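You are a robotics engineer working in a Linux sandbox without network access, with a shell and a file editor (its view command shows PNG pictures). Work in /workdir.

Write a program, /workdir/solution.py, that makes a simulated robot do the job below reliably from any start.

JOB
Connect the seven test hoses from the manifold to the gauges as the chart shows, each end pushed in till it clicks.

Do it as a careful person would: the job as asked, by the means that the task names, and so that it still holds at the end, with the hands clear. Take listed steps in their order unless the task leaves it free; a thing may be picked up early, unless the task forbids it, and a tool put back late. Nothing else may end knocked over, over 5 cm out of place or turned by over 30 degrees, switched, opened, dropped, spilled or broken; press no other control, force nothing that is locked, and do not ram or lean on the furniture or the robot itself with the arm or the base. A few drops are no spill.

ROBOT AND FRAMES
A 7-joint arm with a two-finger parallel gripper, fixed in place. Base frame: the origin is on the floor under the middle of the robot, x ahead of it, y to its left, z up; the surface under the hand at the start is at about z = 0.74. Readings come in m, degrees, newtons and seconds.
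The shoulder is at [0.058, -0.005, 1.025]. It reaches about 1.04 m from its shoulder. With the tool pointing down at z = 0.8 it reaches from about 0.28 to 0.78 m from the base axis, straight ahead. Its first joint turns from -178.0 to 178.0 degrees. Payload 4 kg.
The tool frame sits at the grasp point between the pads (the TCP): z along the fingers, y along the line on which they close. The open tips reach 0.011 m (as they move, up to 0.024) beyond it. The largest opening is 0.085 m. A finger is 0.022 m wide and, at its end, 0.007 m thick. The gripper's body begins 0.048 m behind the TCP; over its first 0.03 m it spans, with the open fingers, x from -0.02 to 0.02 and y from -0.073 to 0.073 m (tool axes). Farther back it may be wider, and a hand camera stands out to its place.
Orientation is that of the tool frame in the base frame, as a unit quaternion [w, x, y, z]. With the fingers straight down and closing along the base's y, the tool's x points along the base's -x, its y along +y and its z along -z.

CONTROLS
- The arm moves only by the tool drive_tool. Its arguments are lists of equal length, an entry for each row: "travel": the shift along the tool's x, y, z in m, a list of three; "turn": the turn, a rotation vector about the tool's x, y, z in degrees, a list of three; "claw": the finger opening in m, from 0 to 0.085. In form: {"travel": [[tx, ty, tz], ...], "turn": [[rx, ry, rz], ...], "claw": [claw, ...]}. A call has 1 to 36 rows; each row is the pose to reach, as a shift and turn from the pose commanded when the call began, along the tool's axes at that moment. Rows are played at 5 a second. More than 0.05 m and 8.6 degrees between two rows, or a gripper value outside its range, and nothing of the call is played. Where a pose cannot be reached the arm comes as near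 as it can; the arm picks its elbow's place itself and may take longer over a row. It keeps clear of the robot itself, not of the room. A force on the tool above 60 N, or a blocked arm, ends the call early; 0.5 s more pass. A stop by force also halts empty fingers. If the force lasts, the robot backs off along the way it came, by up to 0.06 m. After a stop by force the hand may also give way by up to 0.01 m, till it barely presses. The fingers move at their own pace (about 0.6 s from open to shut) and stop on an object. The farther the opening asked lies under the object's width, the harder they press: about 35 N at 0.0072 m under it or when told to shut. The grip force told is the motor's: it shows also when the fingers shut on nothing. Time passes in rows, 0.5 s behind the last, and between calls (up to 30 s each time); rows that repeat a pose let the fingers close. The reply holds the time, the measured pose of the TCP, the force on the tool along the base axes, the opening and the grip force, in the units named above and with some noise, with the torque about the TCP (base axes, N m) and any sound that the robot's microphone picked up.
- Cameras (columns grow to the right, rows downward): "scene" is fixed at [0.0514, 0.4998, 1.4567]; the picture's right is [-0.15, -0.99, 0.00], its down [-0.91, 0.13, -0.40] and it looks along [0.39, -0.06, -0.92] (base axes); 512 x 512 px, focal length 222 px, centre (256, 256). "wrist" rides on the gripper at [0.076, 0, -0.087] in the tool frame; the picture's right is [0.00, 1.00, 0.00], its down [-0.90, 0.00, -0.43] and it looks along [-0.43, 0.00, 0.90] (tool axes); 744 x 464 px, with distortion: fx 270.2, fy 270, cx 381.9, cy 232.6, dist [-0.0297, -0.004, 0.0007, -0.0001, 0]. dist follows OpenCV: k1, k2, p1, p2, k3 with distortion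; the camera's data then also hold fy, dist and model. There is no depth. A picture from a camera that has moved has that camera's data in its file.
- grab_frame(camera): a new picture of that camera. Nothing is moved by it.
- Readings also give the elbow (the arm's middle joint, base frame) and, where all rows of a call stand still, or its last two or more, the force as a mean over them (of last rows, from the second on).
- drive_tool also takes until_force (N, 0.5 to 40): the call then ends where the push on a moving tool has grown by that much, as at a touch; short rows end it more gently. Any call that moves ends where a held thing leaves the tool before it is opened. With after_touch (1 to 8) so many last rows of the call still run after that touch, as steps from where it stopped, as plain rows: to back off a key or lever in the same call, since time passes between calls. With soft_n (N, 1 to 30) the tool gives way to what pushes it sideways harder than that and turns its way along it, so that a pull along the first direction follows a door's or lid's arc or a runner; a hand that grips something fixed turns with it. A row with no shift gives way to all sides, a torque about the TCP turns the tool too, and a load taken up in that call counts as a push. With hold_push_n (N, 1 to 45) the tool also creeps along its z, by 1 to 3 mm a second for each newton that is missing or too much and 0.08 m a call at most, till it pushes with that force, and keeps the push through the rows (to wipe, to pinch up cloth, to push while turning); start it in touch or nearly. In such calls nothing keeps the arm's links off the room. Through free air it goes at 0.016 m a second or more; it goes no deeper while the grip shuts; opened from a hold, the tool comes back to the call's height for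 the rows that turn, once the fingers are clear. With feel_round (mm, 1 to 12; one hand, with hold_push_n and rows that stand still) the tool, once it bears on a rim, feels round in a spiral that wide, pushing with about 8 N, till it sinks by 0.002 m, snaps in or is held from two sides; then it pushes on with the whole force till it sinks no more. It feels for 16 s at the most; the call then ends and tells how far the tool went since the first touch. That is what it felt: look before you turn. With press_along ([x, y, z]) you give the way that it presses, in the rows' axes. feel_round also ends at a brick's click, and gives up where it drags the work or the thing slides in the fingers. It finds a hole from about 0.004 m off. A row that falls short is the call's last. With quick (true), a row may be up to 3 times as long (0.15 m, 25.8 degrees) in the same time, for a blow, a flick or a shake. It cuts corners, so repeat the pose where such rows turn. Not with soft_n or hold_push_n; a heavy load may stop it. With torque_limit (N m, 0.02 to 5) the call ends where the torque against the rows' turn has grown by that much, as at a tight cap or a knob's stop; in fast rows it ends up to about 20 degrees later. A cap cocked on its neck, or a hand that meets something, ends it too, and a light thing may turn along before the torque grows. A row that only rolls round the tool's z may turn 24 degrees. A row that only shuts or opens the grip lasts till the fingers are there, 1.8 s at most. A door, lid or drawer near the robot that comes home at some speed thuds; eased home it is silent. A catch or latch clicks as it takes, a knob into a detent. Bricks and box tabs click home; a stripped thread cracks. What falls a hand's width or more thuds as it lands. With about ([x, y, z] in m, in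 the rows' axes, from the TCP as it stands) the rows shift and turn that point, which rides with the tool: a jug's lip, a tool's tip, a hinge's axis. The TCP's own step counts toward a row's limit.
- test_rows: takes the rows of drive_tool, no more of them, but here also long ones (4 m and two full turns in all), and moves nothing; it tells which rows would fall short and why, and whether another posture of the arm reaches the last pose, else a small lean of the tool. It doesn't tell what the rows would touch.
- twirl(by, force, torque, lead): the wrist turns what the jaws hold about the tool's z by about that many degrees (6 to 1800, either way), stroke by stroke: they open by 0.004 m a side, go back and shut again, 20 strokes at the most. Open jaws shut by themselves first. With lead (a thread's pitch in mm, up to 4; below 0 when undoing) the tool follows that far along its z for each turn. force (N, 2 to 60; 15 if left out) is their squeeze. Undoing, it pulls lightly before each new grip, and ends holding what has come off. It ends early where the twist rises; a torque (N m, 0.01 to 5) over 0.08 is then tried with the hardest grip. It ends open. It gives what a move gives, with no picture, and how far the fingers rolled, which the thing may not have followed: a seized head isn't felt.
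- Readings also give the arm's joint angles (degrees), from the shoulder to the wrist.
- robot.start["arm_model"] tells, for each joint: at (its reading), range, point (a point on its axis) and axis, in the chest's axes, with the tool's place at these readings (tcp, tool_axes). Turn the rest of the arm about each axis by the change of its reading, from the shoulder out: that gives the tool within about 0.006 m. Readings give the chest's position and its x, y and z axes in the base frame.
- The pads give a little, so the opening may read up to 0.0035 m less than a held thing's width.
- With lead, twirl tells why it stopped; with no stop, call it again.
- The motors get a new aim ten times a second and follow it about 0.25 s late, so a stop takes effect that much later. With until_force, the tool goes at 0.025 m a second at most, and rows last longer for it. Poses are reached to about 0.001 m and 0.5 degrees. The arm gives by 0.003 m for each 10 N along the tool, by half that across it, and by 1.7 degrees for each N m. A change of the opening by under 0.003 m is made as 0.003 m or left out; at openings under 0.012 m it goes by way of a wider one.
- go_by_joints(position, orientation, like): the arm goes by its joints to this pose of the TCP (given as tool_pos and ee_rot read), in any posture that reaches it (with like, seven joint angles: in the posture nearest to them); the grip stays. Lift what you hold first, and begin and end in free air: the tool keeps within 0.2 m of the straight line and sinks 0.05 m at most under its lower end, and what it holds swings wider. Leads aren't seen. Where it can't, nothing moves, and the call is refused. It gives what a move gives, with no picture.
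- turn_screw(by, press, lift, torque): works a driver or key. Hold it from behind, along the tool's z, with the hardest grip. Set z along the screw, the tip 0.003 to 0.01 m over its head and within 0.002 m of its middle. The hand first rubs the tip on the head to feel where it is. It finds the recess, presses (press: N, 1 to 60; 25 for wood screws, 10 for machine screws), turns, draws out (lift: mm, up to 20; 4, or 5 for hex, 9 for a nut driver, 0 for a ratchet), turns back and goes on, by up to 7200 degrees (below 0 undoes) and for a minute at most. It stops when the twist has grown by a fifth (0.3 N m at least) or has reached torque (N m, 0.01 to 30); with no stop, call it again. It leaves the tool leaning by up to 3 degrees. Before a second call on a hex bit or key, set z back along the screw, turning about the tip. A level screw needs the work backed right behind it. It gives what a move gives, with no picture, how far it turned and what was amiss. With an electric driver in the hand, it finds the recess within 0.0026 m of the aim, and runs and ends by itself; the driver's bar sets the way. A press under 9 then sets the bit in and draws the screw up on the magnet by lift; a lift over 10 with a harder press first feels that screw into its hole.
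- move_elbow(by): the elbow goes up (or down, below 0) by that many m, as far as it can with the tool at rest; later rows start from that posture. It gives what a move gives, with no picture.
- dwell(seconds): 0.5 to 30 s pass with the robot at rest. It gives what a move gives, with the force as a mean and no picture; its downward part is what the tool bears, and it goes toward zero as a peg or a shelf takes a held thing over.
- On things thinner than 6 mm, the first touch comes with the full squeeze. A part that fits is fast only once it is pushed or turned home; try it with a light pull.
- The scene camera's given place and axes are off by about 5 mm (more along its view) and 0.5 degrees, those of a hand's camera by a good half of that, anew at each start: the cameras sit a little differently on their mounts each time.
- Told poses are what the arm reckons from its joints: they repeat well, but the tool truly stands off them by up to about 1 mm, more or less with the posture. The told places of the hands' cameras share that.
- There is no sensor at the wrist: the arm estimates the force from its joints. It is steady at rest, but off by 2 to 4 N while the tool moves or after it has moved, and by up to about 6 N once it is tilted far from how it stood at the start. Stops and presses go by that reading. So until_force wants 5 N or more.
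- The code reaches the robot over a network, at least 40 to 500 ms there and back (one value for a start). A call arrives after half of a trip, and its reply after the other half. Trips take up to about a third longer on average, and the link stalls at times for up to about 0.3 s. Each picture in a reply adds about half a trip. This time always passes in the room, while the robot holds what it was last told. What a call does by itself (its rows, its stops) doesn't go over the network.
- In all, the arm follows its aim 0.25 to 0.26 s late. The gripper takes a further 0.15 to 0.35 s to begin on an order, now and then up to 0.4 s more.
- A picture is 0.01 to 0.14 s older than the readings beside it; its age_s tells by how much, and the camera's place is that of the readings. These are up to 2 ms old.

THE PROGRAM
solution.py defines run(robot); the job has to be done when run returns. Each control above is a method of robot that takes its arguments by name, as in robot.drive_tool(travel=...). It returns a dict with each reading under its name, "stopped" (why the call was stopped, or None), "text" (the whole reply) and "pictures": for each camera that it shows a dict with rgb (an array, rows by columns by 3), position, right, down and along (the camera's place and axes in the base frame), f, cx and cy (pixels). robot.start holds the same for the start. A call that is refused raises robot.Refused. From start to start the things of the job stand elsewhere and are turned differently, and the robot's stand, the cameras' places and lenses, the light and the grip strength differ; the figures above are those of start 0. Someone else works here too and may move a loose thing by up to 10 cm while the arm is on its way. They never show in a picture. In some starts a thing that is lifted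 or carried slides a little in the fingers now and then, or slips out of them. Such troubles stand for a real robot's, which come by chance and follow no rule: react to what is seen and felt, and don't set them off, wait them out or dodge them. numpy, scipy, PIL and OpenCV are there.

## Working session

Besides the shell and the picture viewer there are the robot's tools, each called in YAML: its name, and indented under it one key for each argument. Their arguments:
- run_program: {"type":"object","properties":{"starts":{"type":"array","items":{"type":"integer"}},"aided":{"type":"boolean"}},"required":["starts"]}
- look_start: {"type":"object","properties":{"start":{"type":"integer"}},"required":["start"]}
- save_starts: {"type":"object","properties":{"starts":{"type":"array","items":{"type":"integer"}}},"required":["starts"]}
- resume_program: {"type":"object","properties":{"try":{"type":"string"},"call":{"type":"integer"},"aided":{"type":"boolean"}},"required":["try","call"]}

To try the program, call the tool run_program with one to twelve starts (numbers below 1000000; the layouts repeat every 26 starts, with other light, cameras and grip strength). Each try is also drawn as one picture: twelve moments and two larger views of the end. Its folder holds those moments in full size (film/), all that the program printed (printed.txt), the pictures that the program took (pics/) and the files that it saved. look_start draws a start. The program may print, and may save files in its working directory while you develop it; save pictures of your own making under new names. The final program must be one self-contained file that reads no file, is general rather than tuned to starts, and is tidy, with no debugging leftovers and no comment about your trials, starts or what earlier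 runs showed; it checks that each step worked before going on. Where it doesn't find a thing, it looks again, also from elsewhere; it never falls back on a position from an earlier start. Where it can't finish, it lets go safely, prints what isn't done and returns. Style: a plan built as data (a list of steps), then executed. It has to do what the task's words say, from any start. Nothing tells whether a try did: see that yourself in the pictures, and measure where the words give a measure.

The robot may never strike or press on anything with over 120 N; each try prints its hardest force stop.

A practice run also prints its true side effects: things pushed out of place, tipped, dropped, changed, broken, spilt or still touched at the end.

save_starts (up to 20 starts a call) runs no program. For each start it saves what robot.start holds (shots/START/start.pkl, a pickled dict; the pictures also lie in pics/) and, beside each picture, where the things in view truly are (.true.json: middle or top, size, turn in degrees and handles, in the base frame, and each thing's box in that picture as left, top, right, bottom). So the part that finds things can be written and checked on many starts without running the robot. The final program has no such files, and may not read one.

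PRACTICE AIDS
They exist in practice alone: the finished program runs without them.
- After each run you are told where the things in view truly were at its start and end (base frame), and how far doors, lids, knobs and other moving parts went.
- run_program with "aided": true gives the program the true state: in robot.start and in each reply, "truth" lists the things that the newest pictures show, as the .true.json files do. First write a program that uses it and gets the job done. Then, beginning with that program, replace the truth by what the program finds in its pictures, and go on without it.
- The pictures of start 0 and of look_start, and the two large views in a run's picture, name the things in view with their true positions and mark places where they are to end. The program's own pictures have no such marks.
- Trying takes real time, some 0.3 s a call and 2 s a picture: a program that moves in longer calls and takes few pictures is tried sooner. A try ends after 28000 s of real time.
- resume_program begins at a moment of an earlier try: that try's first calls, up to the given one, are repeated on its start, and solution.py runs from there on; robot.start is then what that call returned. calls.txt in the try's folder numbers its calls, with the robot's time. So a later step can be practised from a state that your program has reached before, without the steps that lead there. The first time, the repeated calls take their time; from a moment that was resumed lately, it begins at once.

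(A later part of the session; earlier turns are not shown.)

```bash
cd /workdir; for s in 0 14; do sed -n '/=====/,$p' runs/017_start$s/log.txt | grep -v PIC | cut -c1-220; done
```

```text
===== white
35 go_by 126.1 0 q [28, 50, -2, 72, 8, 72, 111] z0.8308 F [-2.8, -0.9, 0.1] o 0.0301 0.1   
37 go_by 129.9 0 q [16, 29, -1, 108, -1, 31, 157] z0.8563 F [-1.3, 0.5, -1.3] o 0.0301 0.0   
  hose seen 0.63 [9 6 6 6 6 6 6 6 6 6 6 6 6 4 4 4 4 5 5 5 5 5 5 5 5 4 4 3 3 3 4 4 5 3 5 4 5 5 5 6 5 5 6 6 6 6 6 6 6 6 6 6 6 6 6 6 5]
  pts [ 287 -105    7] [321 -95   6] [356 -88   2] [391 -78   2] [423 -64   3] [419 -32   4] [384 -30   7] [350 -41   8] [317 -55   9] [283 -67  10]
  plug [ 262.8 -112.2    7.3] head -163 pitch 1 0.76
  plug [250.5 -77.9   8. ] head -162 pitch -2 0.77
  plug [250.5 -77.9   8. ] head -162 pitch -2 0.77 cost 0.99 roll 0.0 0.0058 gaps 0.0026 0.001
39 go_by 136.1 0 q [11, 62, -3, 64, -25, 92, 148] z0.8265 F [0.3, -0.7, 1.0] o 0.0301 0.1   
   TRUTH [ 261.9 -111.9    7. ] tilt 90 [0.74, 0.755] in tool [-48.8 -35.9  64.6]
   TRUTH [250.  -77.2   8. ] tilt 88 [0.74, 0.756] in tool [-48.    0.8  64.1]
  refit [250.2 -77.8   8. ] head -161 pitch -1 0.75 alone 0.69
41 drive 138.0 2 q [11, 66, -4, 63, -25, 90, 149] z0.7871 F [-0.2, 0.9, 0.6] o 0.0269 0.0   
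42 drive 139.8 5 q [11, 68, -2, 62, -26, 89, 150] z0.7680 F [-1.0, -0.7, 3.4] o 0.0269 0.2   
43 drive 141.4 2 q [11, 68, -2, 62, -26, 90, 150] z0.7683 F [-1.11, -0.99, 4.78] o 0.0176 35.0   
44 drive 142.6 2 q [11, 63, -3, 63, -25, 92, 148] z0.8167 F [-1.6, 2.0, -0.5] o 0.0176 34.7   
   TRUTH [ 261.9 -111.9    7. ] tilt 90 [0.74, 0.755] in tool [-42.7 -35.9  57.1]
   TRUTH [249.3 -76.5  57. ] tilt 88 [0.788, 0.805] in tool [-4.6  1.7 24.6]
  held exp [-5.  -0.2 24.8] pitch 39.8 yaw 0.2 0.75
  held fit [-5.1 -0.4 23.7] pitch 40.1 yaw 0.3 0.39
  held free [-4.6 -0.1 23.5] pitch 42.1 yaw 1.4 0.40
  path strain inf gaps [np.float64(0.053), np.float64(0.045)]
46 drive 148.1 20 q [52, 15, 4, 89, 24, 71, 114] z1.0634 F [-1.8, -0.3, 0.2] o 0.0176 34.9   
47 drive 149.7 4 q [56, 3, 4, 117, 47, 43, 97] z1.0502 F [-2.4, -1.2, -0.5] o 0.0176 34.7   
49 drive 153.1 11 q [81, 40, 2, 103, 59, 45, 53] z0.8514 F [1.9, -2.7, -0.3] o 0.0176 34.8   
   TRUTH [253.8 -18.6   9. ] tilt 81 [0.735, 0.764] in tool [ -51.6 -159.7  178.6]
   TRUTH [45.3  1.5 95. ] tilt 5 [0.81, 0.861] in tool [-5.1  0.8 25.8]
  held exp [-5.1 -0.4 23.7] pitch 40.1 yaw 0.3 0.39
  held fit [-5.1 -0.4 23.5] pitch 42.4 yaw -0.2 0.48
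  held free [-5.  -0.3 23.6] pitch 43.8 yaw -0.1 0.48
52 drive 155.6 3 q [84, 44, 4, 105, 64, 43, 45] z0.8250 F [-0.37, -1.38, 0.05] o 0.0176 35.4   
   TRUTH [253.1 -17.8   9. ] tilt 83 [0.735, 0.763] in tool [ -63.1 -160.2  159.6]
   TRUTH [44.6  0.8 69. ] tilt 6 [0.783, 0.835] in tool [-4.4  1.  25.6]
54 drive 157.7 6 q [84, 44, 4, 105, 64, 43, 44] z0.8222 F [-1.8, -2.1, 0.0] o 0.0173 34.6 stopped in row 4: the force on the tool changed by as much as was asked; the commanded pose now lies on the row's line, as far alo
  touch depth -1.3 tip [-0.2 -0.1  1.3]
SETBACK missed port
```

```bash
cd /workdir && wc -l src/*.py dev/*.py && cat mk.sh
```

```text
   87 src/a_base.py
  148 src/b_arm.py
   86 src/c_picture.py
  116 src/d_bench.py
  186 src/e1_hose.py
   33 src/e2_grasp.py
   65 src/f_room.py
  119 src/g_motion.py
   56 src/h_job.py
   72 dev/common.py
   42 dev/hooks.py
   16 dev/survey1.py
   13 dev/t_cal.py
   22 dev/t_hose.py
   56 dev/t_ports.py
   24 dev/t_survey.py
   12 dev/v_black.py
    7 dev/x1.py
  114 dev/x2.py
 1274 total
#!/bin/bash
cd /workdir; if [ -z "$1" ]; then cat src/*.py > solution.py; else cat src/*.py dev/hooks.py dev/$1.py > solution.py; fi; python3 -m py_compile solution.py
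```

```bash
cd /workdir && cat src/a_base.py src/b_arm.py src/c_picture.py
```

```text
"""Connect the seven test hoses from the manifold to the gauges as the chart shows.

The bench frame has its origin on the table under the manifold's middle port,
x along the ports from A to G, y toward the gauges and z up.
"""
from collections import namedtuple

import cv2
import numpy as np
from scipy import ndimage, optimize, spatial
from scipy.spatial.transform import Rotation

TABLE = 0.74
PORT_HEIGHT = 0.042
PORT_PITCH = 0.045
GAUGE_ROW = 0.13
HOSE_LENGTH = 0.336
HUES = {"red": 3, "orange": 28, "yellow": 71, "green": 142, "blue": 245}

UP = np.array([0.0, 0.0, 1.0])
Pose = namedtuple("Pose", "p R")
Plug = namedtuple("Plug", "centre way score")
Hose = namedtuple("Hose", "points seen plugs")


class Setback(Exception):
    """A step did not work out and may be tried again."""


# ---------------------------------------------------------------- geometry

def unit(v):
    v = np.asarray(v, float)
    return v / np.maximum(np.linalg.norm(v, axis=-1, keepdims=True), 1e-12)


def dot(a, b):
    return (a * b).sum(-1)


def heading(angle):
    """Level unit vectors for angles in radians."""
    return np.stack([np.cos(angle), np.sin(angle), np.zeros_like(angle)], -1)


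def turn(axis, degrees):
    return Rotation.from_rotvec(np.radians(degrees) * unit(axis)).as_matrix()


def frame(z, x):
    """Axes (as columns) with the given z, and x as near as can be to the given one."""
    z = unit(z)
    x = unit(x - z * dot(x, z)[..., None])
    return np.stack([x, np.cross(z, x), np.broadcast_to(z, x.shape)], -1)


def shifted(pose, by):
    return Pose(pose.p + by, pose.R)


def between(a, b, step=0.04, degrees=8.0):
    """Poses from a (left out) to b, no farther apart than the given step and turn."""
    w = Rotation.from_matrix(a.R.T @ b.R).as_rotvec()
    n = int(np.ceil(max(np.linalg.norm(b.p - a.p) / step, np.degrees(np.linalg.norm(w)) / degrees, 0.5)))
    return [Pose(a.p + (b.p - a.p) * k / n, a.R @ Rotation.from_rotvec(w * k / n).as_matrix())
            for k in range(1, n + 1)]


def through(start, poses, step=0.04, degrees=8.0):
    rows = []
    for pose in poses:
        rows += between(rows[-1] if rows else start, pose, step, degrees)
    return rows


def read_pose(reply):
    w, x, y, z = reply["ee_rot"]
    return Pose(np.array(reply["tool_pos"], float), Rotation.from_quat([x, y, z, w]).as_matrix())


def lattice(centre, ex, ey, half_x, half_y, step):
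    """A grid of points in a plane, as rows along ey and columns along ex."""
    nx, ny = round(half_x / step), round(half_y / step)
    ys, xs = np.mgrid[-ny:ny + 1, -nx:nx + 1] * step
    return centre + xs[..., None] * ex + ys[..., None] * ey


# ---------------------------------------------------------------- the arm

class Kinematics:
    """The arm's joints, for many postures at once."""

    def __init__(self, start):
        model = start["arm_model"]
        axes, origin = np.array(start["chest axes"]).T, np.array(start["chest position"])
        self.zero = np.radians(model["at"])
        self.limit = np.radians(model["range"])
        self.points = np.array(model["point"]) @ axes.T + origin
        self.axes = unit(np.array(model["axis"]) @ axes.T)
        self.tool = Pose(axes @ model["tcp"] + origin, axes @ np.array(model["tool_axes"]).T)

    def forward(self, q):
        R, t = np.broadcast_to(np.eye(3), (len(q), 3, 3)), np.zeros((len(q), 3))
        points, axes = [], []
        for i, (point, axis) in enumerate(zip(self.points, self.axes)):
            points.append(R @ point + t)
            axes.append(R @ axis)
            R = R @ Rotation.from_rotvec((q[:, i, None] - self.zero[i]) * axis).as_matrix()
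            t = points[-1] - R @ point
        return R @ self.tool.p + t, R @ self.tool.R, np.stack(points, 1), np.stack(axes, 1)

    def solve(self, p, R, margin=4.0):
        """Elbow-up postures for tool poses, and whether they reach them within the limits."""
        wrist = p - 0.31 * R[:, :, 2] - self.points[0]
        q = np.tile([0.0, 0.6, 0.0, 1.4, 0.0, 1.0, 0.0], (len(p), 1))
        q[:, 0] = np.arctan2(wrist[:, 1], wrist[:, 0])
        axes = self.forward(q)[3]
        tool_z, forearm = R[:, :, 2], -axes[:, 4]
        hinge = unit(np.cross(forearm, tool_z))
        q[:, 4] = np.arctan2(dot(np.cross(axes[:, 5], hinge), axes[:, 4]), dot(axes[:, 5], hinge))
        q[:, 5] = np.arccos(np.clip(dot(forearm, tool_z), -1, 1))
        _, now, _, axes = self.forward(q)
        q[:, 6] = np.arctan2(dot(np.cross(now[:, :, 0], R[:, :, 0]), axes[:, 6]), dot(now[:, :, 0], R[:, :, 0]))
        low, high = (self.limit + np.radians([margin, -margin])).T
        low[3] = np.radians(12 + margin)
        for k in range(24):
            q = np.clip(q, low, high)
            tcp, now, points, axes = self.forward(q)
            error = np.hstack([p - tcp, 0.3 * Rotation.from_matrix(R @ now.transpose(0, 2, 1)).as_rotvec()])
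            if k == 23:
                break
            J = np.concatenate([np.cross(axes, tcp[:, None] - points), 0.3 * axes], 2)
            drift = np.zeros_like(q)
            drift[:, 2] = -0.3 * q[:, 2] * (k < 14)
            for _ in range(2):
                rest = error - np.einsum("nj,njk->nk", drift, J)
                gram = J.transpose(0, 2, 1) @ J + 2e-4 * np.eye(6)
                step = drift + (J @ np.linalg.solve(gram, rest[..., None]))[..., 0]
                free = ~(((q <= low) & (step < 0)) | ((q >= high) & (step > 0)))
                J, drift = J * free[..., None], drift * free
            q = q + step * np.minimum(1, 0.4 / np.maximum(abs(step).max(1, keepdims=True), 1e-9))
        return q, (np.linalg.norm(error, axis=1) < 0.002) & (abs(q[:, 2]) < np.radians(65))


class Arm:
    """Moves the tool through poses given in the base frame and takes pictures."""

    def __init__(self, robot):
        self.robot = robot
        self.joints = Kinematics(robot.start)
        self.reply = robot.start
        self.aim = read_pose(robot.start)
        self.claw = 0.085
        self.clicks = 0
        self.mount = np.zeros(6)
        self.balance = np.ones(3, np.float32)
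        self.eyes = []
        self._note_eye(Picture(robot.start["pictures"]["wrist"]))

    @property
    def pose(self):
        return read_pose(self.reply)

    @property
    def posture(self):
        return np.radians(self.reply["joint angles"])

    @property
    def force(self):
        return np.array(self.reply.get("mean force", self.reply["wrist_force"]))

    @property
    def opening(self):
        return self.reply["opening"]

    def _note(self, reply):
        self.reply = reply
        sounds = " ".join(line for line in reply["text"].splitlines() if line.startswith("heard"))
        self.clicks += "snap" in sounds or "click" in sounds

    def _note_eye(self, picture):
        """Keep the hand camera's told pose in the tool frame, as a median over the pictures."""
        tool = self.pose
        self.eyes.append(np.c_[tool.R.T @ picture.told.R, tool.R.T @ (picture.told.p - tool.p)])
        eye = np.median(self.eyes, 0)
        self.eye = Pose(eye[:, 3], Rotation.from_matrix(eye[:, :3]).as_matrix())

    def _rows(self, rows):
        return {"travel": [(self.aim.R.T @ (row.p - self.aim.p)).tolist() for row in rows],
                "turn": [Rotation.from_matrix(self.aim.R.T @ row.R).as_rotvec(degrees=True).tolist() for row in rows],
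                "claw": [self.claw] * len(rows)}

    def move(self, *poses, claw=None, step=0.03, degrees=7.0, rest=0, until_force=None):
        """Go straight through the poses. Returns False where the move was ended early."""
        if claw is not None:
            self.claw = float(claw)
        rows = through(self.aim, poses or [self.aim], step, degrees)
        rows += rows[-1:] * rest
        options = {"until_force": until_force} if until_force else {}
        while rows:
            part, rows = rows[:20], rows[20:]
            self._note(self.robot.drive_tool(**self._rows(part), **options))
            short = "out of reach" in self.reply["text"]
            self.aim = self.pose if short or self.reply["stopped"] else part[-1]
            if short:
                raise Setback("a pose was out of reach")
            if self.reply["stopped"]:
                return False
        return True

    def swing(self, pose, posture):
        """Go to a pose in free air by the joints."""
        x, y, z, w = Rotation.from_matrix(pose.R).as_quat()
        try:
            self._note(self.robot.go_by_joints(position=pose.p.tolist(), orientation=[w, x, y, z],
                                               like=np.degrees(posture).tolist()))
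        except self.robot.Refused:
            raise Setback("the arm found no way to a pose") from None
        self.aim = pose
        if self.reply["stopped"] or np.linalg.norm(self.pose.p - pose.p) > 0.005:
            self.aim = self.pose
            raise Setback("the arm was stopped on its way")

    def look(self, camera="wrist"):
        picture = Picture(self.robot.grab_frame(camera=camera)["pictures"][camera])
        if camera == "wrist":
            self._note_eye(picture)
            axes = picture.told.R @ self.eye.R.T
            picture.tool = Pose(picture.told.p - axes @ self.eye.p, axes)
            picture.rgb *= self.balance
            picture.remount(self.mount)
            picture.hide_fingers(self.opening)
        return picture


# ---------------------------------------------------------------- pictures

def sample(image, uv):
    """Bilinear values of an image at pixel positions of any shape."""
    flat = np.asarray(uv, np.float32).reshape(-1, 2)
    padded = np.zeros((-(-max(len(flat), 1) // 1024) * 1024, 2), np.float32)
    padded[:len(flat)] = flat
    values = cv2.remap(image, padded.reshape(-1, 1024, 2), None, cv2.INTER_LINEAR, borderValue=0)
    return values.reshape(-1, *image.shape[2:])[:len(flat)].reshape(*uv.shape[:-1], *image.shape[2:])


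class Picture:
    """A picture with its camera's lens and place."""

    def __init__(self, data):
        self.rgb = np.array(data["rgb"], np.float32)
        self.focal = np.array([data["f"], data.get("fy", data["f"])])
        self.centre = np.array([data["cx"], data["cy"]])
        self.dist = np.array(data.get("dist", np.zeros(5)), float)
        axes = np.stack([data["right"], data["down"], data["along"]], 1)
        self.told = Pose(np.array(data["position"], float), Rotation.from_matrix(axes).as_matrix())
        self.position, self.axes = self.told
        self.clear = np.ones(self.rgb.shape[:2], np.float32)
        self.tool = None
        self.maps = {}

    def remount(self, error):
        """Allow for a shift and turn of the camera on its mount."""
        self.position = self.told.p + self.told.R @ error[:3]
        self.axes = self.told.R @ Rotation.from_rotvec(error[3:]).as_matrix()

    def hide_fingers(self, opening):
        """Mark the part of the picture that the gripper covers."""
        outline = np.array([(-2, 22), (9, 22), (17, 7), (17, -14), (33, -18), (64, -70), (-50, -70), (-50, -47),
                            (-7, -47), (-7, -18), (-2, -16)]) / 1000
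        for side in (-1, 1):
            points = np.c_[np.full(len(outline), 0.011), side * (outline[:, 0] + opening / 2), outline[:, 1]]
            uv = self.project(self.tool.p + points @ self.tool.R.T)
            cv2.fillPoly(self.clear, [uv.round().astype(np.int32)], 0)

    def project(self, points):
        local = ((points - self.position) @ self.axes).astype(np.float32)
        depth = np.maximum(local[..., 2], 1e-3)
        x, y = local[..., 0] / depth, local[..., 1] / depth
        k1, k2, p1, p2, k3 = self.dist.tolist()
        r2 = np.minimum(x * x + y * y, 4.0)
        scale = 1 + r2 * (k1 + r2 * (k2 + r2 * k3)) + 2 * (p1 * y + p2 * x)
        (fx, fy), (cx, cy) = self.focal.tolist(), self.centre.tolist()
        return np.stack([(x * scale + p2 * r2) * fx + cx, (y * scale + p1 * r2) * fy + cy], -1)

    def shows(self, uv):
        """Whether pixels lie in the picture and beside the fingers."""
        return sample(self.clear, uv) > 0.99

    def rays(self, uv):
        lens = np.array([[self.focal[0], 0, self.centre[0]], [0, self.focal[1], self.centre[1]], [0, 0, 1]])
        flat = cv2.undistortPointsIter(np.asarray(uv, float).reshape(-1, 1, 2), lens, self.dist, None, None,
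                                       (cv2.TERM_CRITERIA_COUNT, 12, 0))[:, 0]
        return unit(np.c_[flat, np.ones(len(flat))] @ self.axes.T)

    def tones(self):
        """Log colours, in which an edge looks the same in light and shade."""
        if "tones" not in self.maps:
            self.maps["tones"] = np.log(cv2.GaussianBlur(self.rgb, (0, 0), 0.6) + 25)
        return self.maps["tones"]

    def tint(self, colour):
        """How strongly each pixel has a hose's colour, from 0 to about 1."""
        if colour not in self.maps:
            rgb = cv2.GaussianBlur(self.rgb, (0, 0), 0.7)
            warm, green = rgb[..., 0] - rgb[..., 1], rgb[..., 1] - rgb[..., 2]
            saturation = np.hypot(warm, green) / (rgb.max(2) + 15)
            if colour in HUES:
                off = abs((np.degrees(np.arctan2(green, warm)) - HUES[colour] + 180) % 360 - 180)
                width = 13 if colour in ("red", "orange") else 24
                tint = np.clip((saturation - 0.06) / 0.33, 0, 1.2) * np.clip((width - off) / 6 + 0.5, 0, 1)
            else:
                level, pure = (rgb.min(2), 225) if colour == "white" else (255 - rgb.max(2), 215)
                ground = cv2.medianBlur(np.clip(level, 0, 255).astype(np.uint8), 31).astype(np.float32)
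                ground = np.minimum(ground, cv2.morphologyEx(level, cv2.MORPH_OPEN, np.ones((9, 9))))
                full = np.clip(pure - ground, 25, 80)
                tint = np.clip((level - ground - 3) / full, 0, 1.2) * np.clip((0.28 - saturation) / 0.1, 0, 1)
            self.maps[colour] = tint.astype(np.float32)
        return self.maps[colour]
```

```bash
cd /workdir && cat src/d_bench.py src/e1_hose.py src/e2_grasp.py
```

```text
# ---------------------------------------------------------------- the bench

class Bench:
    """Where the manifold and the gauge box stand."""

    def __init__(self, x, y, yaw):
        self.origin = np.array([x, y, TABLE])
        self.yaw = yaw
        self.ey = heading(yaw)
        self.ex = np.cross(self.ey, UP)
        self.axes = np.stack([self.ex, self.ey, UP], 1)
        self.ports = self.world([[(i - 3) * PORT_PITCH, row, PORT_HEIGHT] for row in (0, GAUGE_ROW) for i in range(7)])

    def world(self, points):
        return self.origin + np.asarray(points) @ self.axes.T

    def local(self, points):
        return (points - self.origin) @ self.axes

    def surface(self, points):
        """The height of the table or fixture under points."""
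        x, y, _ = np.moveaxis(self.local(points), -1, 0)
        manifold = PORT_HEIGHT * (abs(y + 0.002) < 0.027)
        gauges = np.interp(y, [0.1, 0.162, 0.235, 0.255], [PORT_HEIGHT, PORT_HEIGHT, 0.095, 0.095], 0, 0)
        return TABLE + (abs(x) < 0.162) * (manifold + gauges)


def spot_gauge_box(picture):
    """The bench pose that best explains the blue in a picture, and its score (0 to 1)."""
    red, green, blue = np.moveaxis(picture.rgb + 8, 2, 0)
    blueness = np.clip(((blue - red) / (blue + red) - 0.08) / 0.12, 0, 1) * (blue > green)
    unseen = np.ones_like(blueness)
    xs = np.arange(-3, 4) * PORT_PITCH
    groups = [(1.0, [(1.1 * x, y, z) for x in xs for y, z in ((0.15, 0.042), (0.167, 0.047), (0.245, 0.095))]),
              (-0.5, [(x, 0.195, 0.08) for x in xs]),
              (-0.8, [(x, 0, 0.042) for x in xs] + [(x, 0.29, 0.095) for x in xs[::2]]
               + [(x, y, 0.02) for x in (-0.195, 0.195) for y in (0.11, 0.15, 0.2)])]
    bearing, radius, skew = (a.ravel() for a in np.meshgrid(
        np.radians(np.arange(-130, 130, 1.0)), np.arange(0.33, 0.8, 0.01), np.radians(np.arange(-40, 41, 4.0))))
    origin, ey = heading(bearing) * radius[:, None] + TABLE * UP, heading(bearing + skew)
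    ex = np.cross(ey, UP)
    score = np.zeros(len(origin))
    for weight, points in groups:
        for x, y, z in points:
            uv = picture.project(origin + x * ex + y * ey + z * UP)
            score += weight / len(points) * (sample(blueness, uv) + 0.5 * (weight < 0) * (1 - sample(unseen, uv)))
    best = score.argmax()
    return Bench(*origin[best, :2], bearing[best] + skew[best]), score[best]


def hole_map(picture, points, step):
    """How much each point of a grid looks like a dark port in its bright nut."""
    light = np.log(sample(picture.rgb[..., :2].sum(2), picture.project(points)) + 30)
    n = int(0.008 / step)
    radius = np.hypot(*np.mgrid[-n:n + 1, -n:n + 1]) * step
    hole, rim, nut = (np.clip((r - radius) / step + 0.5, 0, 1) for r in (0.0042, 0.0048, 0.007))
    kernel = (nut - rim) / (nut - rim).sum() - hole / hole.sum()
    return cv2.filter2D(light, -1, kernel.astype(np.float32))


def match_ports(picture, rough):
    """The bench pose near a rough one at which the fourteen ports match best, and its score."""
    step, middle = 0.001, np.array([0, GAUGE_ROW / 2, PORT_HEIGHT])
    grid = lattice(rough.world(middle), rough.ex, rough.ey, 0.22, 0.15, step)
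    holes = cv2.GaussianBlur(np.clip(hole_map(picture, grid, step), 0, 0.6), (0, 0), 1.5)
    shifts = lattice(np.zeros(2), *np.eye(2), 0.05, 0.05, 0.002).reshape(-1, 2)
    best = (-1,)
    for skew in np.arange(-14, 14.1, 0.75):
        pattern = ((rough.local(rough.ports) - middle) @ turn(UP, skew).T)[:, :2]
        for scale in (0.975, 1.0, 1.025):
            score = sample(holes, (scale * pattern + shifts[:, None] + [0.22, 0.15]) / step).mean(1)
            best = max(best, (score.max(), skew, *shifts[score.argmax()]))
    score, skew, x, y = best
    origin = rough.world(middle + [x, y, 0] - turn(UP, skew) @ middle)
    return Bench(*origin[:2], rough.yaw + np.radians(skew)), score


def spot_port(picture, port, reach):
    """The pixel of the empty port within reach of where it is expected, or None."""
    step, rim = 0.0004, 20
    grid = lattice(port, *np.eye(3)[:2], reach + rim * step, reach + rim * step, step)
    if not picture.shows(picture.project(grid[::4, ::4])).all():
        return None
    holes, grid = hole_map(picture, grid, step)[rim:-rim, rim:-rim], grid[rim:-rim, rim:-rim]
    if holes[1:-1, 1:-1].max() < max(holes.max(), 0.4):
        return None
    weight = np.maximum(holes - 0.85 * holes.max(), 0)[..., None]
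    return picture.project((weight * grid).sum((0, 1)) / weight.sum())


def calibrate(pictures, rough):
    """The bench pose and the hand camera's mounting error that fit the ports seen in all pictures."""
    def misfit(values):
        ports = Bench(*values[:3]).ports
        for picture in pictures:
            picture.remount(values[3:])
        errors = [picture.project(ports[k]) - uv for picture, k, uv in sightings]
        return np.concatenate(errors + [values[3:] * [60, 60, 30, 50, 50, 50]])

    def slopes(values):
        return np.stack([misfit(values + d) - misfit(values - d) for d in 1e-4 * np.eye(9)], 1) / 2e-4

    values = np.r_[rough.origin[:2], rough.yaw, np.zeros(6)]
    for reach in (0.009, 0.004):
        sightings = [(picture, k, spot_port(picture, port, reach))
                     for picture in pictures for k, port in enumerate(Bench(*values[:3]).ports)]
        sightings = [sighting for sighting in sightings if sighting[2] is not None]
        if len(sightings) < 30:
            raise Setback("too few ports were seen")
        values = optimize.least_squares(misfit, values, slopes, loss="cauchy", f_scale=0.5).x
        error = np.median(abs(misfit(values)))
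    if error > 0.5:
        raise Setback("the ports that were seen do not fit together")
    return Bench(*values[:3]), values[3:]


# ---------------------------------------------------------------- hoses and plugs

CUE_WEIGHTS = {"hex outline": 0.2, "hex ridges": 0.1, "hex end": 0.1, "hex blots": -0.2, "nose": 0.1, "tip": 0.05,
               "ferrule": 0.1, "hose edges": 0.1, "collar edge": 0.05, "hose": 0.25, "collar": 0.1, "collar ends": 0.15,
               "tinted ferrule": -0.12, "tinted hex": -0.08}


def across(way, upward=UP):
    """Two unit vectors square to a direction: one sideways, one upward."""
    first = unit(np.cross(upward + [1e-4, 2e-4, 0], way))
    return first, np.cross(way, first)


def hose_match(pictures, colour, points, ways):
    """How well the pictures show a hose of this colour running through points, from 0 to 1."""
    total, weight = 0.0, 0.0
    for picture in pictures:
        side = 0.005 * unit(np.cross(ways, points - picture.position))
        uv = picture.project(np.stack([points, points + side, points - side]))
        middle, left, right = sample(picture.tint(colour), uv)
        seen = picture.shows(uv[0])
        total = total + seen * np.sqrt(np.clip(middle - 0.8 * np.maximum(left, right), 0, 1) + 0.01)
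        weight = weight + seen
    return ((total + 0.15) / (weight + 0.6)) ** 2


def trace_hose(pictures, colour, start, way, ceiling, length=HOSE_LENGTH, step=0.006, beam=300):
    """Follow a hose in space from one ferrule. Gives its points and how well each was seen."""
    bends = np.radians([0] + [9] * 6 + [19] * 6 + [31] * 6)[:, None]
    around = np.radians([0] + [*range(0, 360, 60), *range(30, 360, 60), *range(0, 360, 60)])[:, None]
    paths, seen, ways, gain = start[None, None], np.ones((1, 1)), way[None], np.zeros(1)
    for _ in range(round(length / step)):
        first, second = (axis[:, None] for axis in across(ways))
        ways = np.cos(bends) * ways[:, None] + np.sin(bends) * (np.cos(around) * first + np.sin(around) * second)
        points = paths[:, -1, None] + step * ways
        match = hose_match(pictures, colour, points, ways)
        height = points[..., 2] - TABLE
        astray = 100 * np.maximum(0.002 - height, 0) + 8 * np.maximum(height - ceiling, 0)
        gain = (gain[:, None] + 0.7 * np.tanh(match / 0.4) - 0.9 * bends[:, 0] ** 2 - astray).ravel()
        points, ways, match = points.reshape(-1, 3), ways.reshape(-1, 3), match.ravel()
        order = np.argsort(-gain)[:8 * beam]
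        cells = np.round(np.c_[points[order] / 0.0025, ways[order] / 0.3]) @ 307.0 ** np.arange(6)
        keep = order[np.sort(np.unique(cells, return_index=True)[1])[:beam]]
        parents = keep // len(bends)
        paths = np.concatenate([paths[parents], points[keep, None]], 1)
        seen, ways, gain = np.c_[seen[parents], match[keep]], ways[keep], gain[keep]
    return paths[0], seen[0]


def plug_cues(picture, colour, centre, way, roll):
    """For plug poses, what one picture shows of their outline and colours, and how much of them is in view."""
    sight = centre - picture.position
    side = unit(np.cross(way, sight))
    front = np.cross(way, side)
    axes = np.stack([way, side, front], 1) / 1000
    pixel = np.linalg.norm(sight, axis=1)[:, None, None] / picture.focal[0]
    first, second = across(way, UP if abs(way[:, 2].mean()) < 0.8 else np.array([1.0, 0, 0]))
    twist = (roll - np.arctan2(dot(front, second), dot(front, first)) + np.pi / 6) % (np.pi / 3) - np.pi / 6
    twist = np.degrees(twist)[:, None]

    def surface(along, radius, angle):
        """Points on the plug: mm along it, mm from its axis, degrees from the side that faces the camera."""
        local = np.broadcast_arrays(along, radius * np.sin(np.radians(angle)), radius * np.cos(np.radians(angle)))
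        return centre[:, None] + np.stack(local, -1) @ axes

    def contrast(one, other):
        uv = picture.project(np.stack([one, other]))
        one, other = sample(picture.tones(), uv)
        seen = picture.shows(uv).all(0)
        jump = np.linalg.norm(((one - other) * seen[..., None]).sum(1), axis=1) / np.maximum(seen.sum(1), 1)
        return np.where(seen.any(1), jump / (jump + 0.2), 0.4)

    def edge(points, normal):
        return contrast(points + pixel * normal[:, None], points - pixel * normal[:, None])

    def sides(along, radius, angles=(-90, 90)):
        return np.mean([edge(surface(np.array(along), radius, angle), side) for angle in angles], 0)

    def tint(along, radius, angle):
        uv = picture.project(surface(np.array(along), np.array(radius), np.array(angle)))
        return np.where(picture.shows(uv), np.minimum(sample(picture.tint(colour), uv), 1), 0.4).mean(1)

    stub, hexagon = [-27.5, -30, -33], [-6, -1, 5, 10]
    cues = {
        "hex outline": sides(hexagon, 8.66, (twist - 90, twist + 90)),
        "hex ridges": sides(hexagon, 8.66, (twist - 30, twist + 30)),
        "hex end": edge(surface(13, 7.6, twist + [-60, -15, 0, 15, 60]), way),
        "hex blots": np.mean([contrast(surface(np.array([a]), 7.5, twist + angle), surface(np.array([a + 5]), 7.5, twist + angle))
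                              for a in (-6, -1, 4) for angle in (-15, 15)], 0),
        "nose": sides([17, 20, 22], 3.75),
        "tip": edge(surface(np.array([24.7, 25, 24.7]), np.array([-1.5, 0, 1.5]), 90), way),
        "ferrule": sides([-23, -20, -17], 4.5),
        "hose edges": sides(stub, 2.5),
        "collar edge": edge(surface(-9, 7.5, np.array([-55, -28, 0, 28, 55])), way),
        "hose": tint(stub, 0, 0) - 0.8 * np.maximum(tint(stub, 6, -90), tint(stub, 6, 90)),
        "collar": tint(-11, 7, [-30, 0, 30]),
        "collar ends": np.minimum(tint(-11, 7, [-50, -65]), tint(-11, 7, [50, 65])),
        "tinted ferrule": tint([-22.5, -22.5, -20, -20], 4.5, [-15, 15, -30, 30]),
        "tinted hex": tint([-6, -6, -6, 3], 7.5, [-40, 0, 40, 0]),
    }
    in_view = picture.shows(picture.project(surface(np.arange(-30, 30, 10), 0, 0))).mean(1)
    return cues, in_view ** 2 / np.maximum(pixel[:, 0, 0], 0.0007)


def plug_match(pictures, colour, centre, way, roll):
    """How well plug poses explain the pictures: about 0.7 for a plug, under 0.45 for anything else."""
    total, weight = 0.0, 250.0
    for picture in pictures:
        if picture.shows(picture.project(centre)).any():
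            cues, worth = plug_cues(picture, colour, centre, way, roll)
            total = total + worth * sum(CUE_WEIGHTS[name] * value for name, value in cues.items())
            weight = weight + worth
    return total / weight + np.zeros(len(centre))


def fit_plug(pictures, colour, guess, spread=(3, 1.5, 1.5, 8, 8), trust=0.0, upward=UP, rounds=9, count=160):
    """Refine a plug's pose by sampling around the best poses so far.

    The spread is in mm along, beside and above the plug and in degrees sideways and upward.
    With trust, a pose pays for its distance from the guess.
    """
    random = np.random.default_rng(0)
    axes = np.stack([guess.way, *across(guess.way, upward)])
    scale = np.r_[np.array(spread[:3]) / 1000, np.radians(spread[3:]), 0.5]
    mean, cover = np.zeros(6), np.diag(scale ** 2)
    for _ in range(rounds):
        tries = random.multivariate_normal(mean, cover, count)
        centres, ways = guess.centre + tries[:, :3] @ axes, unit(guess.way + tries[:, 3:5] @ axes[1:])
        lowest = centres[:, 2] + np.minimum(0.013 * ways[:, 2] - 0.006, 0.025 * ways[:, 2] - 0.002)
        score = (plug_match(pictures, colour, centres, ways, tries[:, 5]) - 30 * np.maximum(TABLE - lowest, 0)
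                 - trust * ((tries / scale)[:, :5] ** 2).sum(1))
        best = tries[np.argsort(-score)[:count // 8]]
        cover = 0.75 * (best - mean).T @ (best - mean) / len(best) + 0.15 * cover
        mean = best.mean(0)
    return Plug(guess.centre + mean[:3] @ axes, unit(guess.way + mean[3:5] @ axes[1:]), float(score.max()))


def best_plugs(pictures, colour, centres, ways, count):
    """The best few distinct plugs among many guesses, each refined."""
    roll = np.full(len(centres), np.pi / 2)
    score = plug_match(pictures, colour, centres, ways, roll)
    plugs = []
    while len(plugs) < count and score.max() > 0:
        k = score.argmax()
        plugs.append(fit_plug(pictures, colour, Plug(centres[k], ways[k], 0)))
        score[(np.linalg.norm(centres - centres[k], axis=1) < 0.012) & (ways @ ways[k] > 0.7)] = 0
    return sorted(plugs, key=lambda plug: -plug.score)


def follow_hose(pictures, colour, plug, ceiling):
    """The hose that leaves a known plug, with the plug at its other end."""
    points, seen = trace_hose(pictures, colour, plug.centre - 0.025 * plug.way, -plug.way, ceiling)
    random = np.random.default_rng(0)
    ends = random.integers(len(points) - 9, len(points), 900)
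    ways = unit(unit(points[ends] - points[ends - 2]) + random.normal(0, 0.2, (900, 3)))
    centres = points[ends] + ways * random.uniform(0.022, 0.04, (900, 1)) + random.normal(0, 0.001, (900, 3))
    return Hose(points, seen, [plug] + best_plugs(pictures, colour, centres, ways, 2)[:1])


def rating(hose):
    """How sure a found hose is: over 2.6 for a true one."""
    return 2 * hose.seen.mean() + sum(plug.score for plug in hose.plugs)


def find_hose(pictures, colour, bench):
    """A loose hose of this colour anywhere on the bench, or None."""
    grid = lattice(bench.world([0, 0.05, 0]), bench.ex, bench.ey, 0.6, 0.33, 0.0025).reshape(-1, 3)
    grid[:, 2] = bench.surface(grid)
    grid = np.vstack([grid + height * UP for height in (0.004, 0.012)])
    views = [(picture, picture.project(grid)) for picture in pictures]
    tint = sum(sample(picture.tint(colour) * picture.clear, uv) for picture, uv in views)
    grid = grid[tint > 0.35 * (0.5 + sum(picture.shows(uv) for picture, uv in views))]
    ways = heading(np.radians(np.arange(0, 360, 15.0)))
    points, ways = np.repeat(grid, len(ways), 0), np.tile(ways, (len(grid), 1))
    for back in (0, 0.008, 0.016):
        if len(points):
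            keep = hose_match(pictures, colour, points - back * ways, ways) > 0.25
            points, ways = points[keep], ways[keep]
    if not len(points):
        return None
    centres = points + 0.028 * ways + 0.003 * UP
    plugs = [plug for plug in best_plugs(pictures, colour, centres, ways, 5) if plug.score > 0.42]
    hoses = [follow_hose(pictures, colour, plug, 0.012) for plug in plugs[:3]]
    return max(hoses, key=rating, default=None)


# ---------------------------------------------------------------- grasps

Grasp = namedtuple("Grasp", "tilt roll depth claw")


def grasp_pose(plug, grasp):
    """The tool pose that takes a plug by its hexagon, leaning back over the hose. Grasps may be arrays."""
    tilt, roll, depth = (np.asarray(value, float)[..., None] for value in grasp[:3])
    side, up = across(plug.way)
    normal = np.cos(roll) * up + np.sin(roll) * side
    axes = frame(np.sin(tilt) * plug.way - np.cos(tilt) * normal, np.cos(tilt) * plug.way + np.sin(tilt) * normal)
    corner = plug.centre + (0.010 - 0.022 * np.cos(tilt)) * plug.way - depth * normal
    return Pose(corner + 0.011 * axes[..., 0] - 0.0244 * axes[..., 2], axes)


def in_tool(plug, tool):
    return Plug(tool.R.T @ (plug.centre - tool.p), tool.R.T @ plug.way, plug.score)


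def in_base(held, tool):
    return Plug(tool.p + tool.R @ held.centre, tool.R @ held.way, held.score)


def tip_of(plug):
    return plug.centre + 0.025 * plug.way


def upright(held, tip, lean):
    """The tool pose that holds a plug nose down with its tip at a place, the hand leaning toward lean."""
    axes = frame(-UP, lean) @ frame(held.way, np.array([1.0, 0, 0])).T
    return Pose(tip - axes @ tip_of(held), axes)
```

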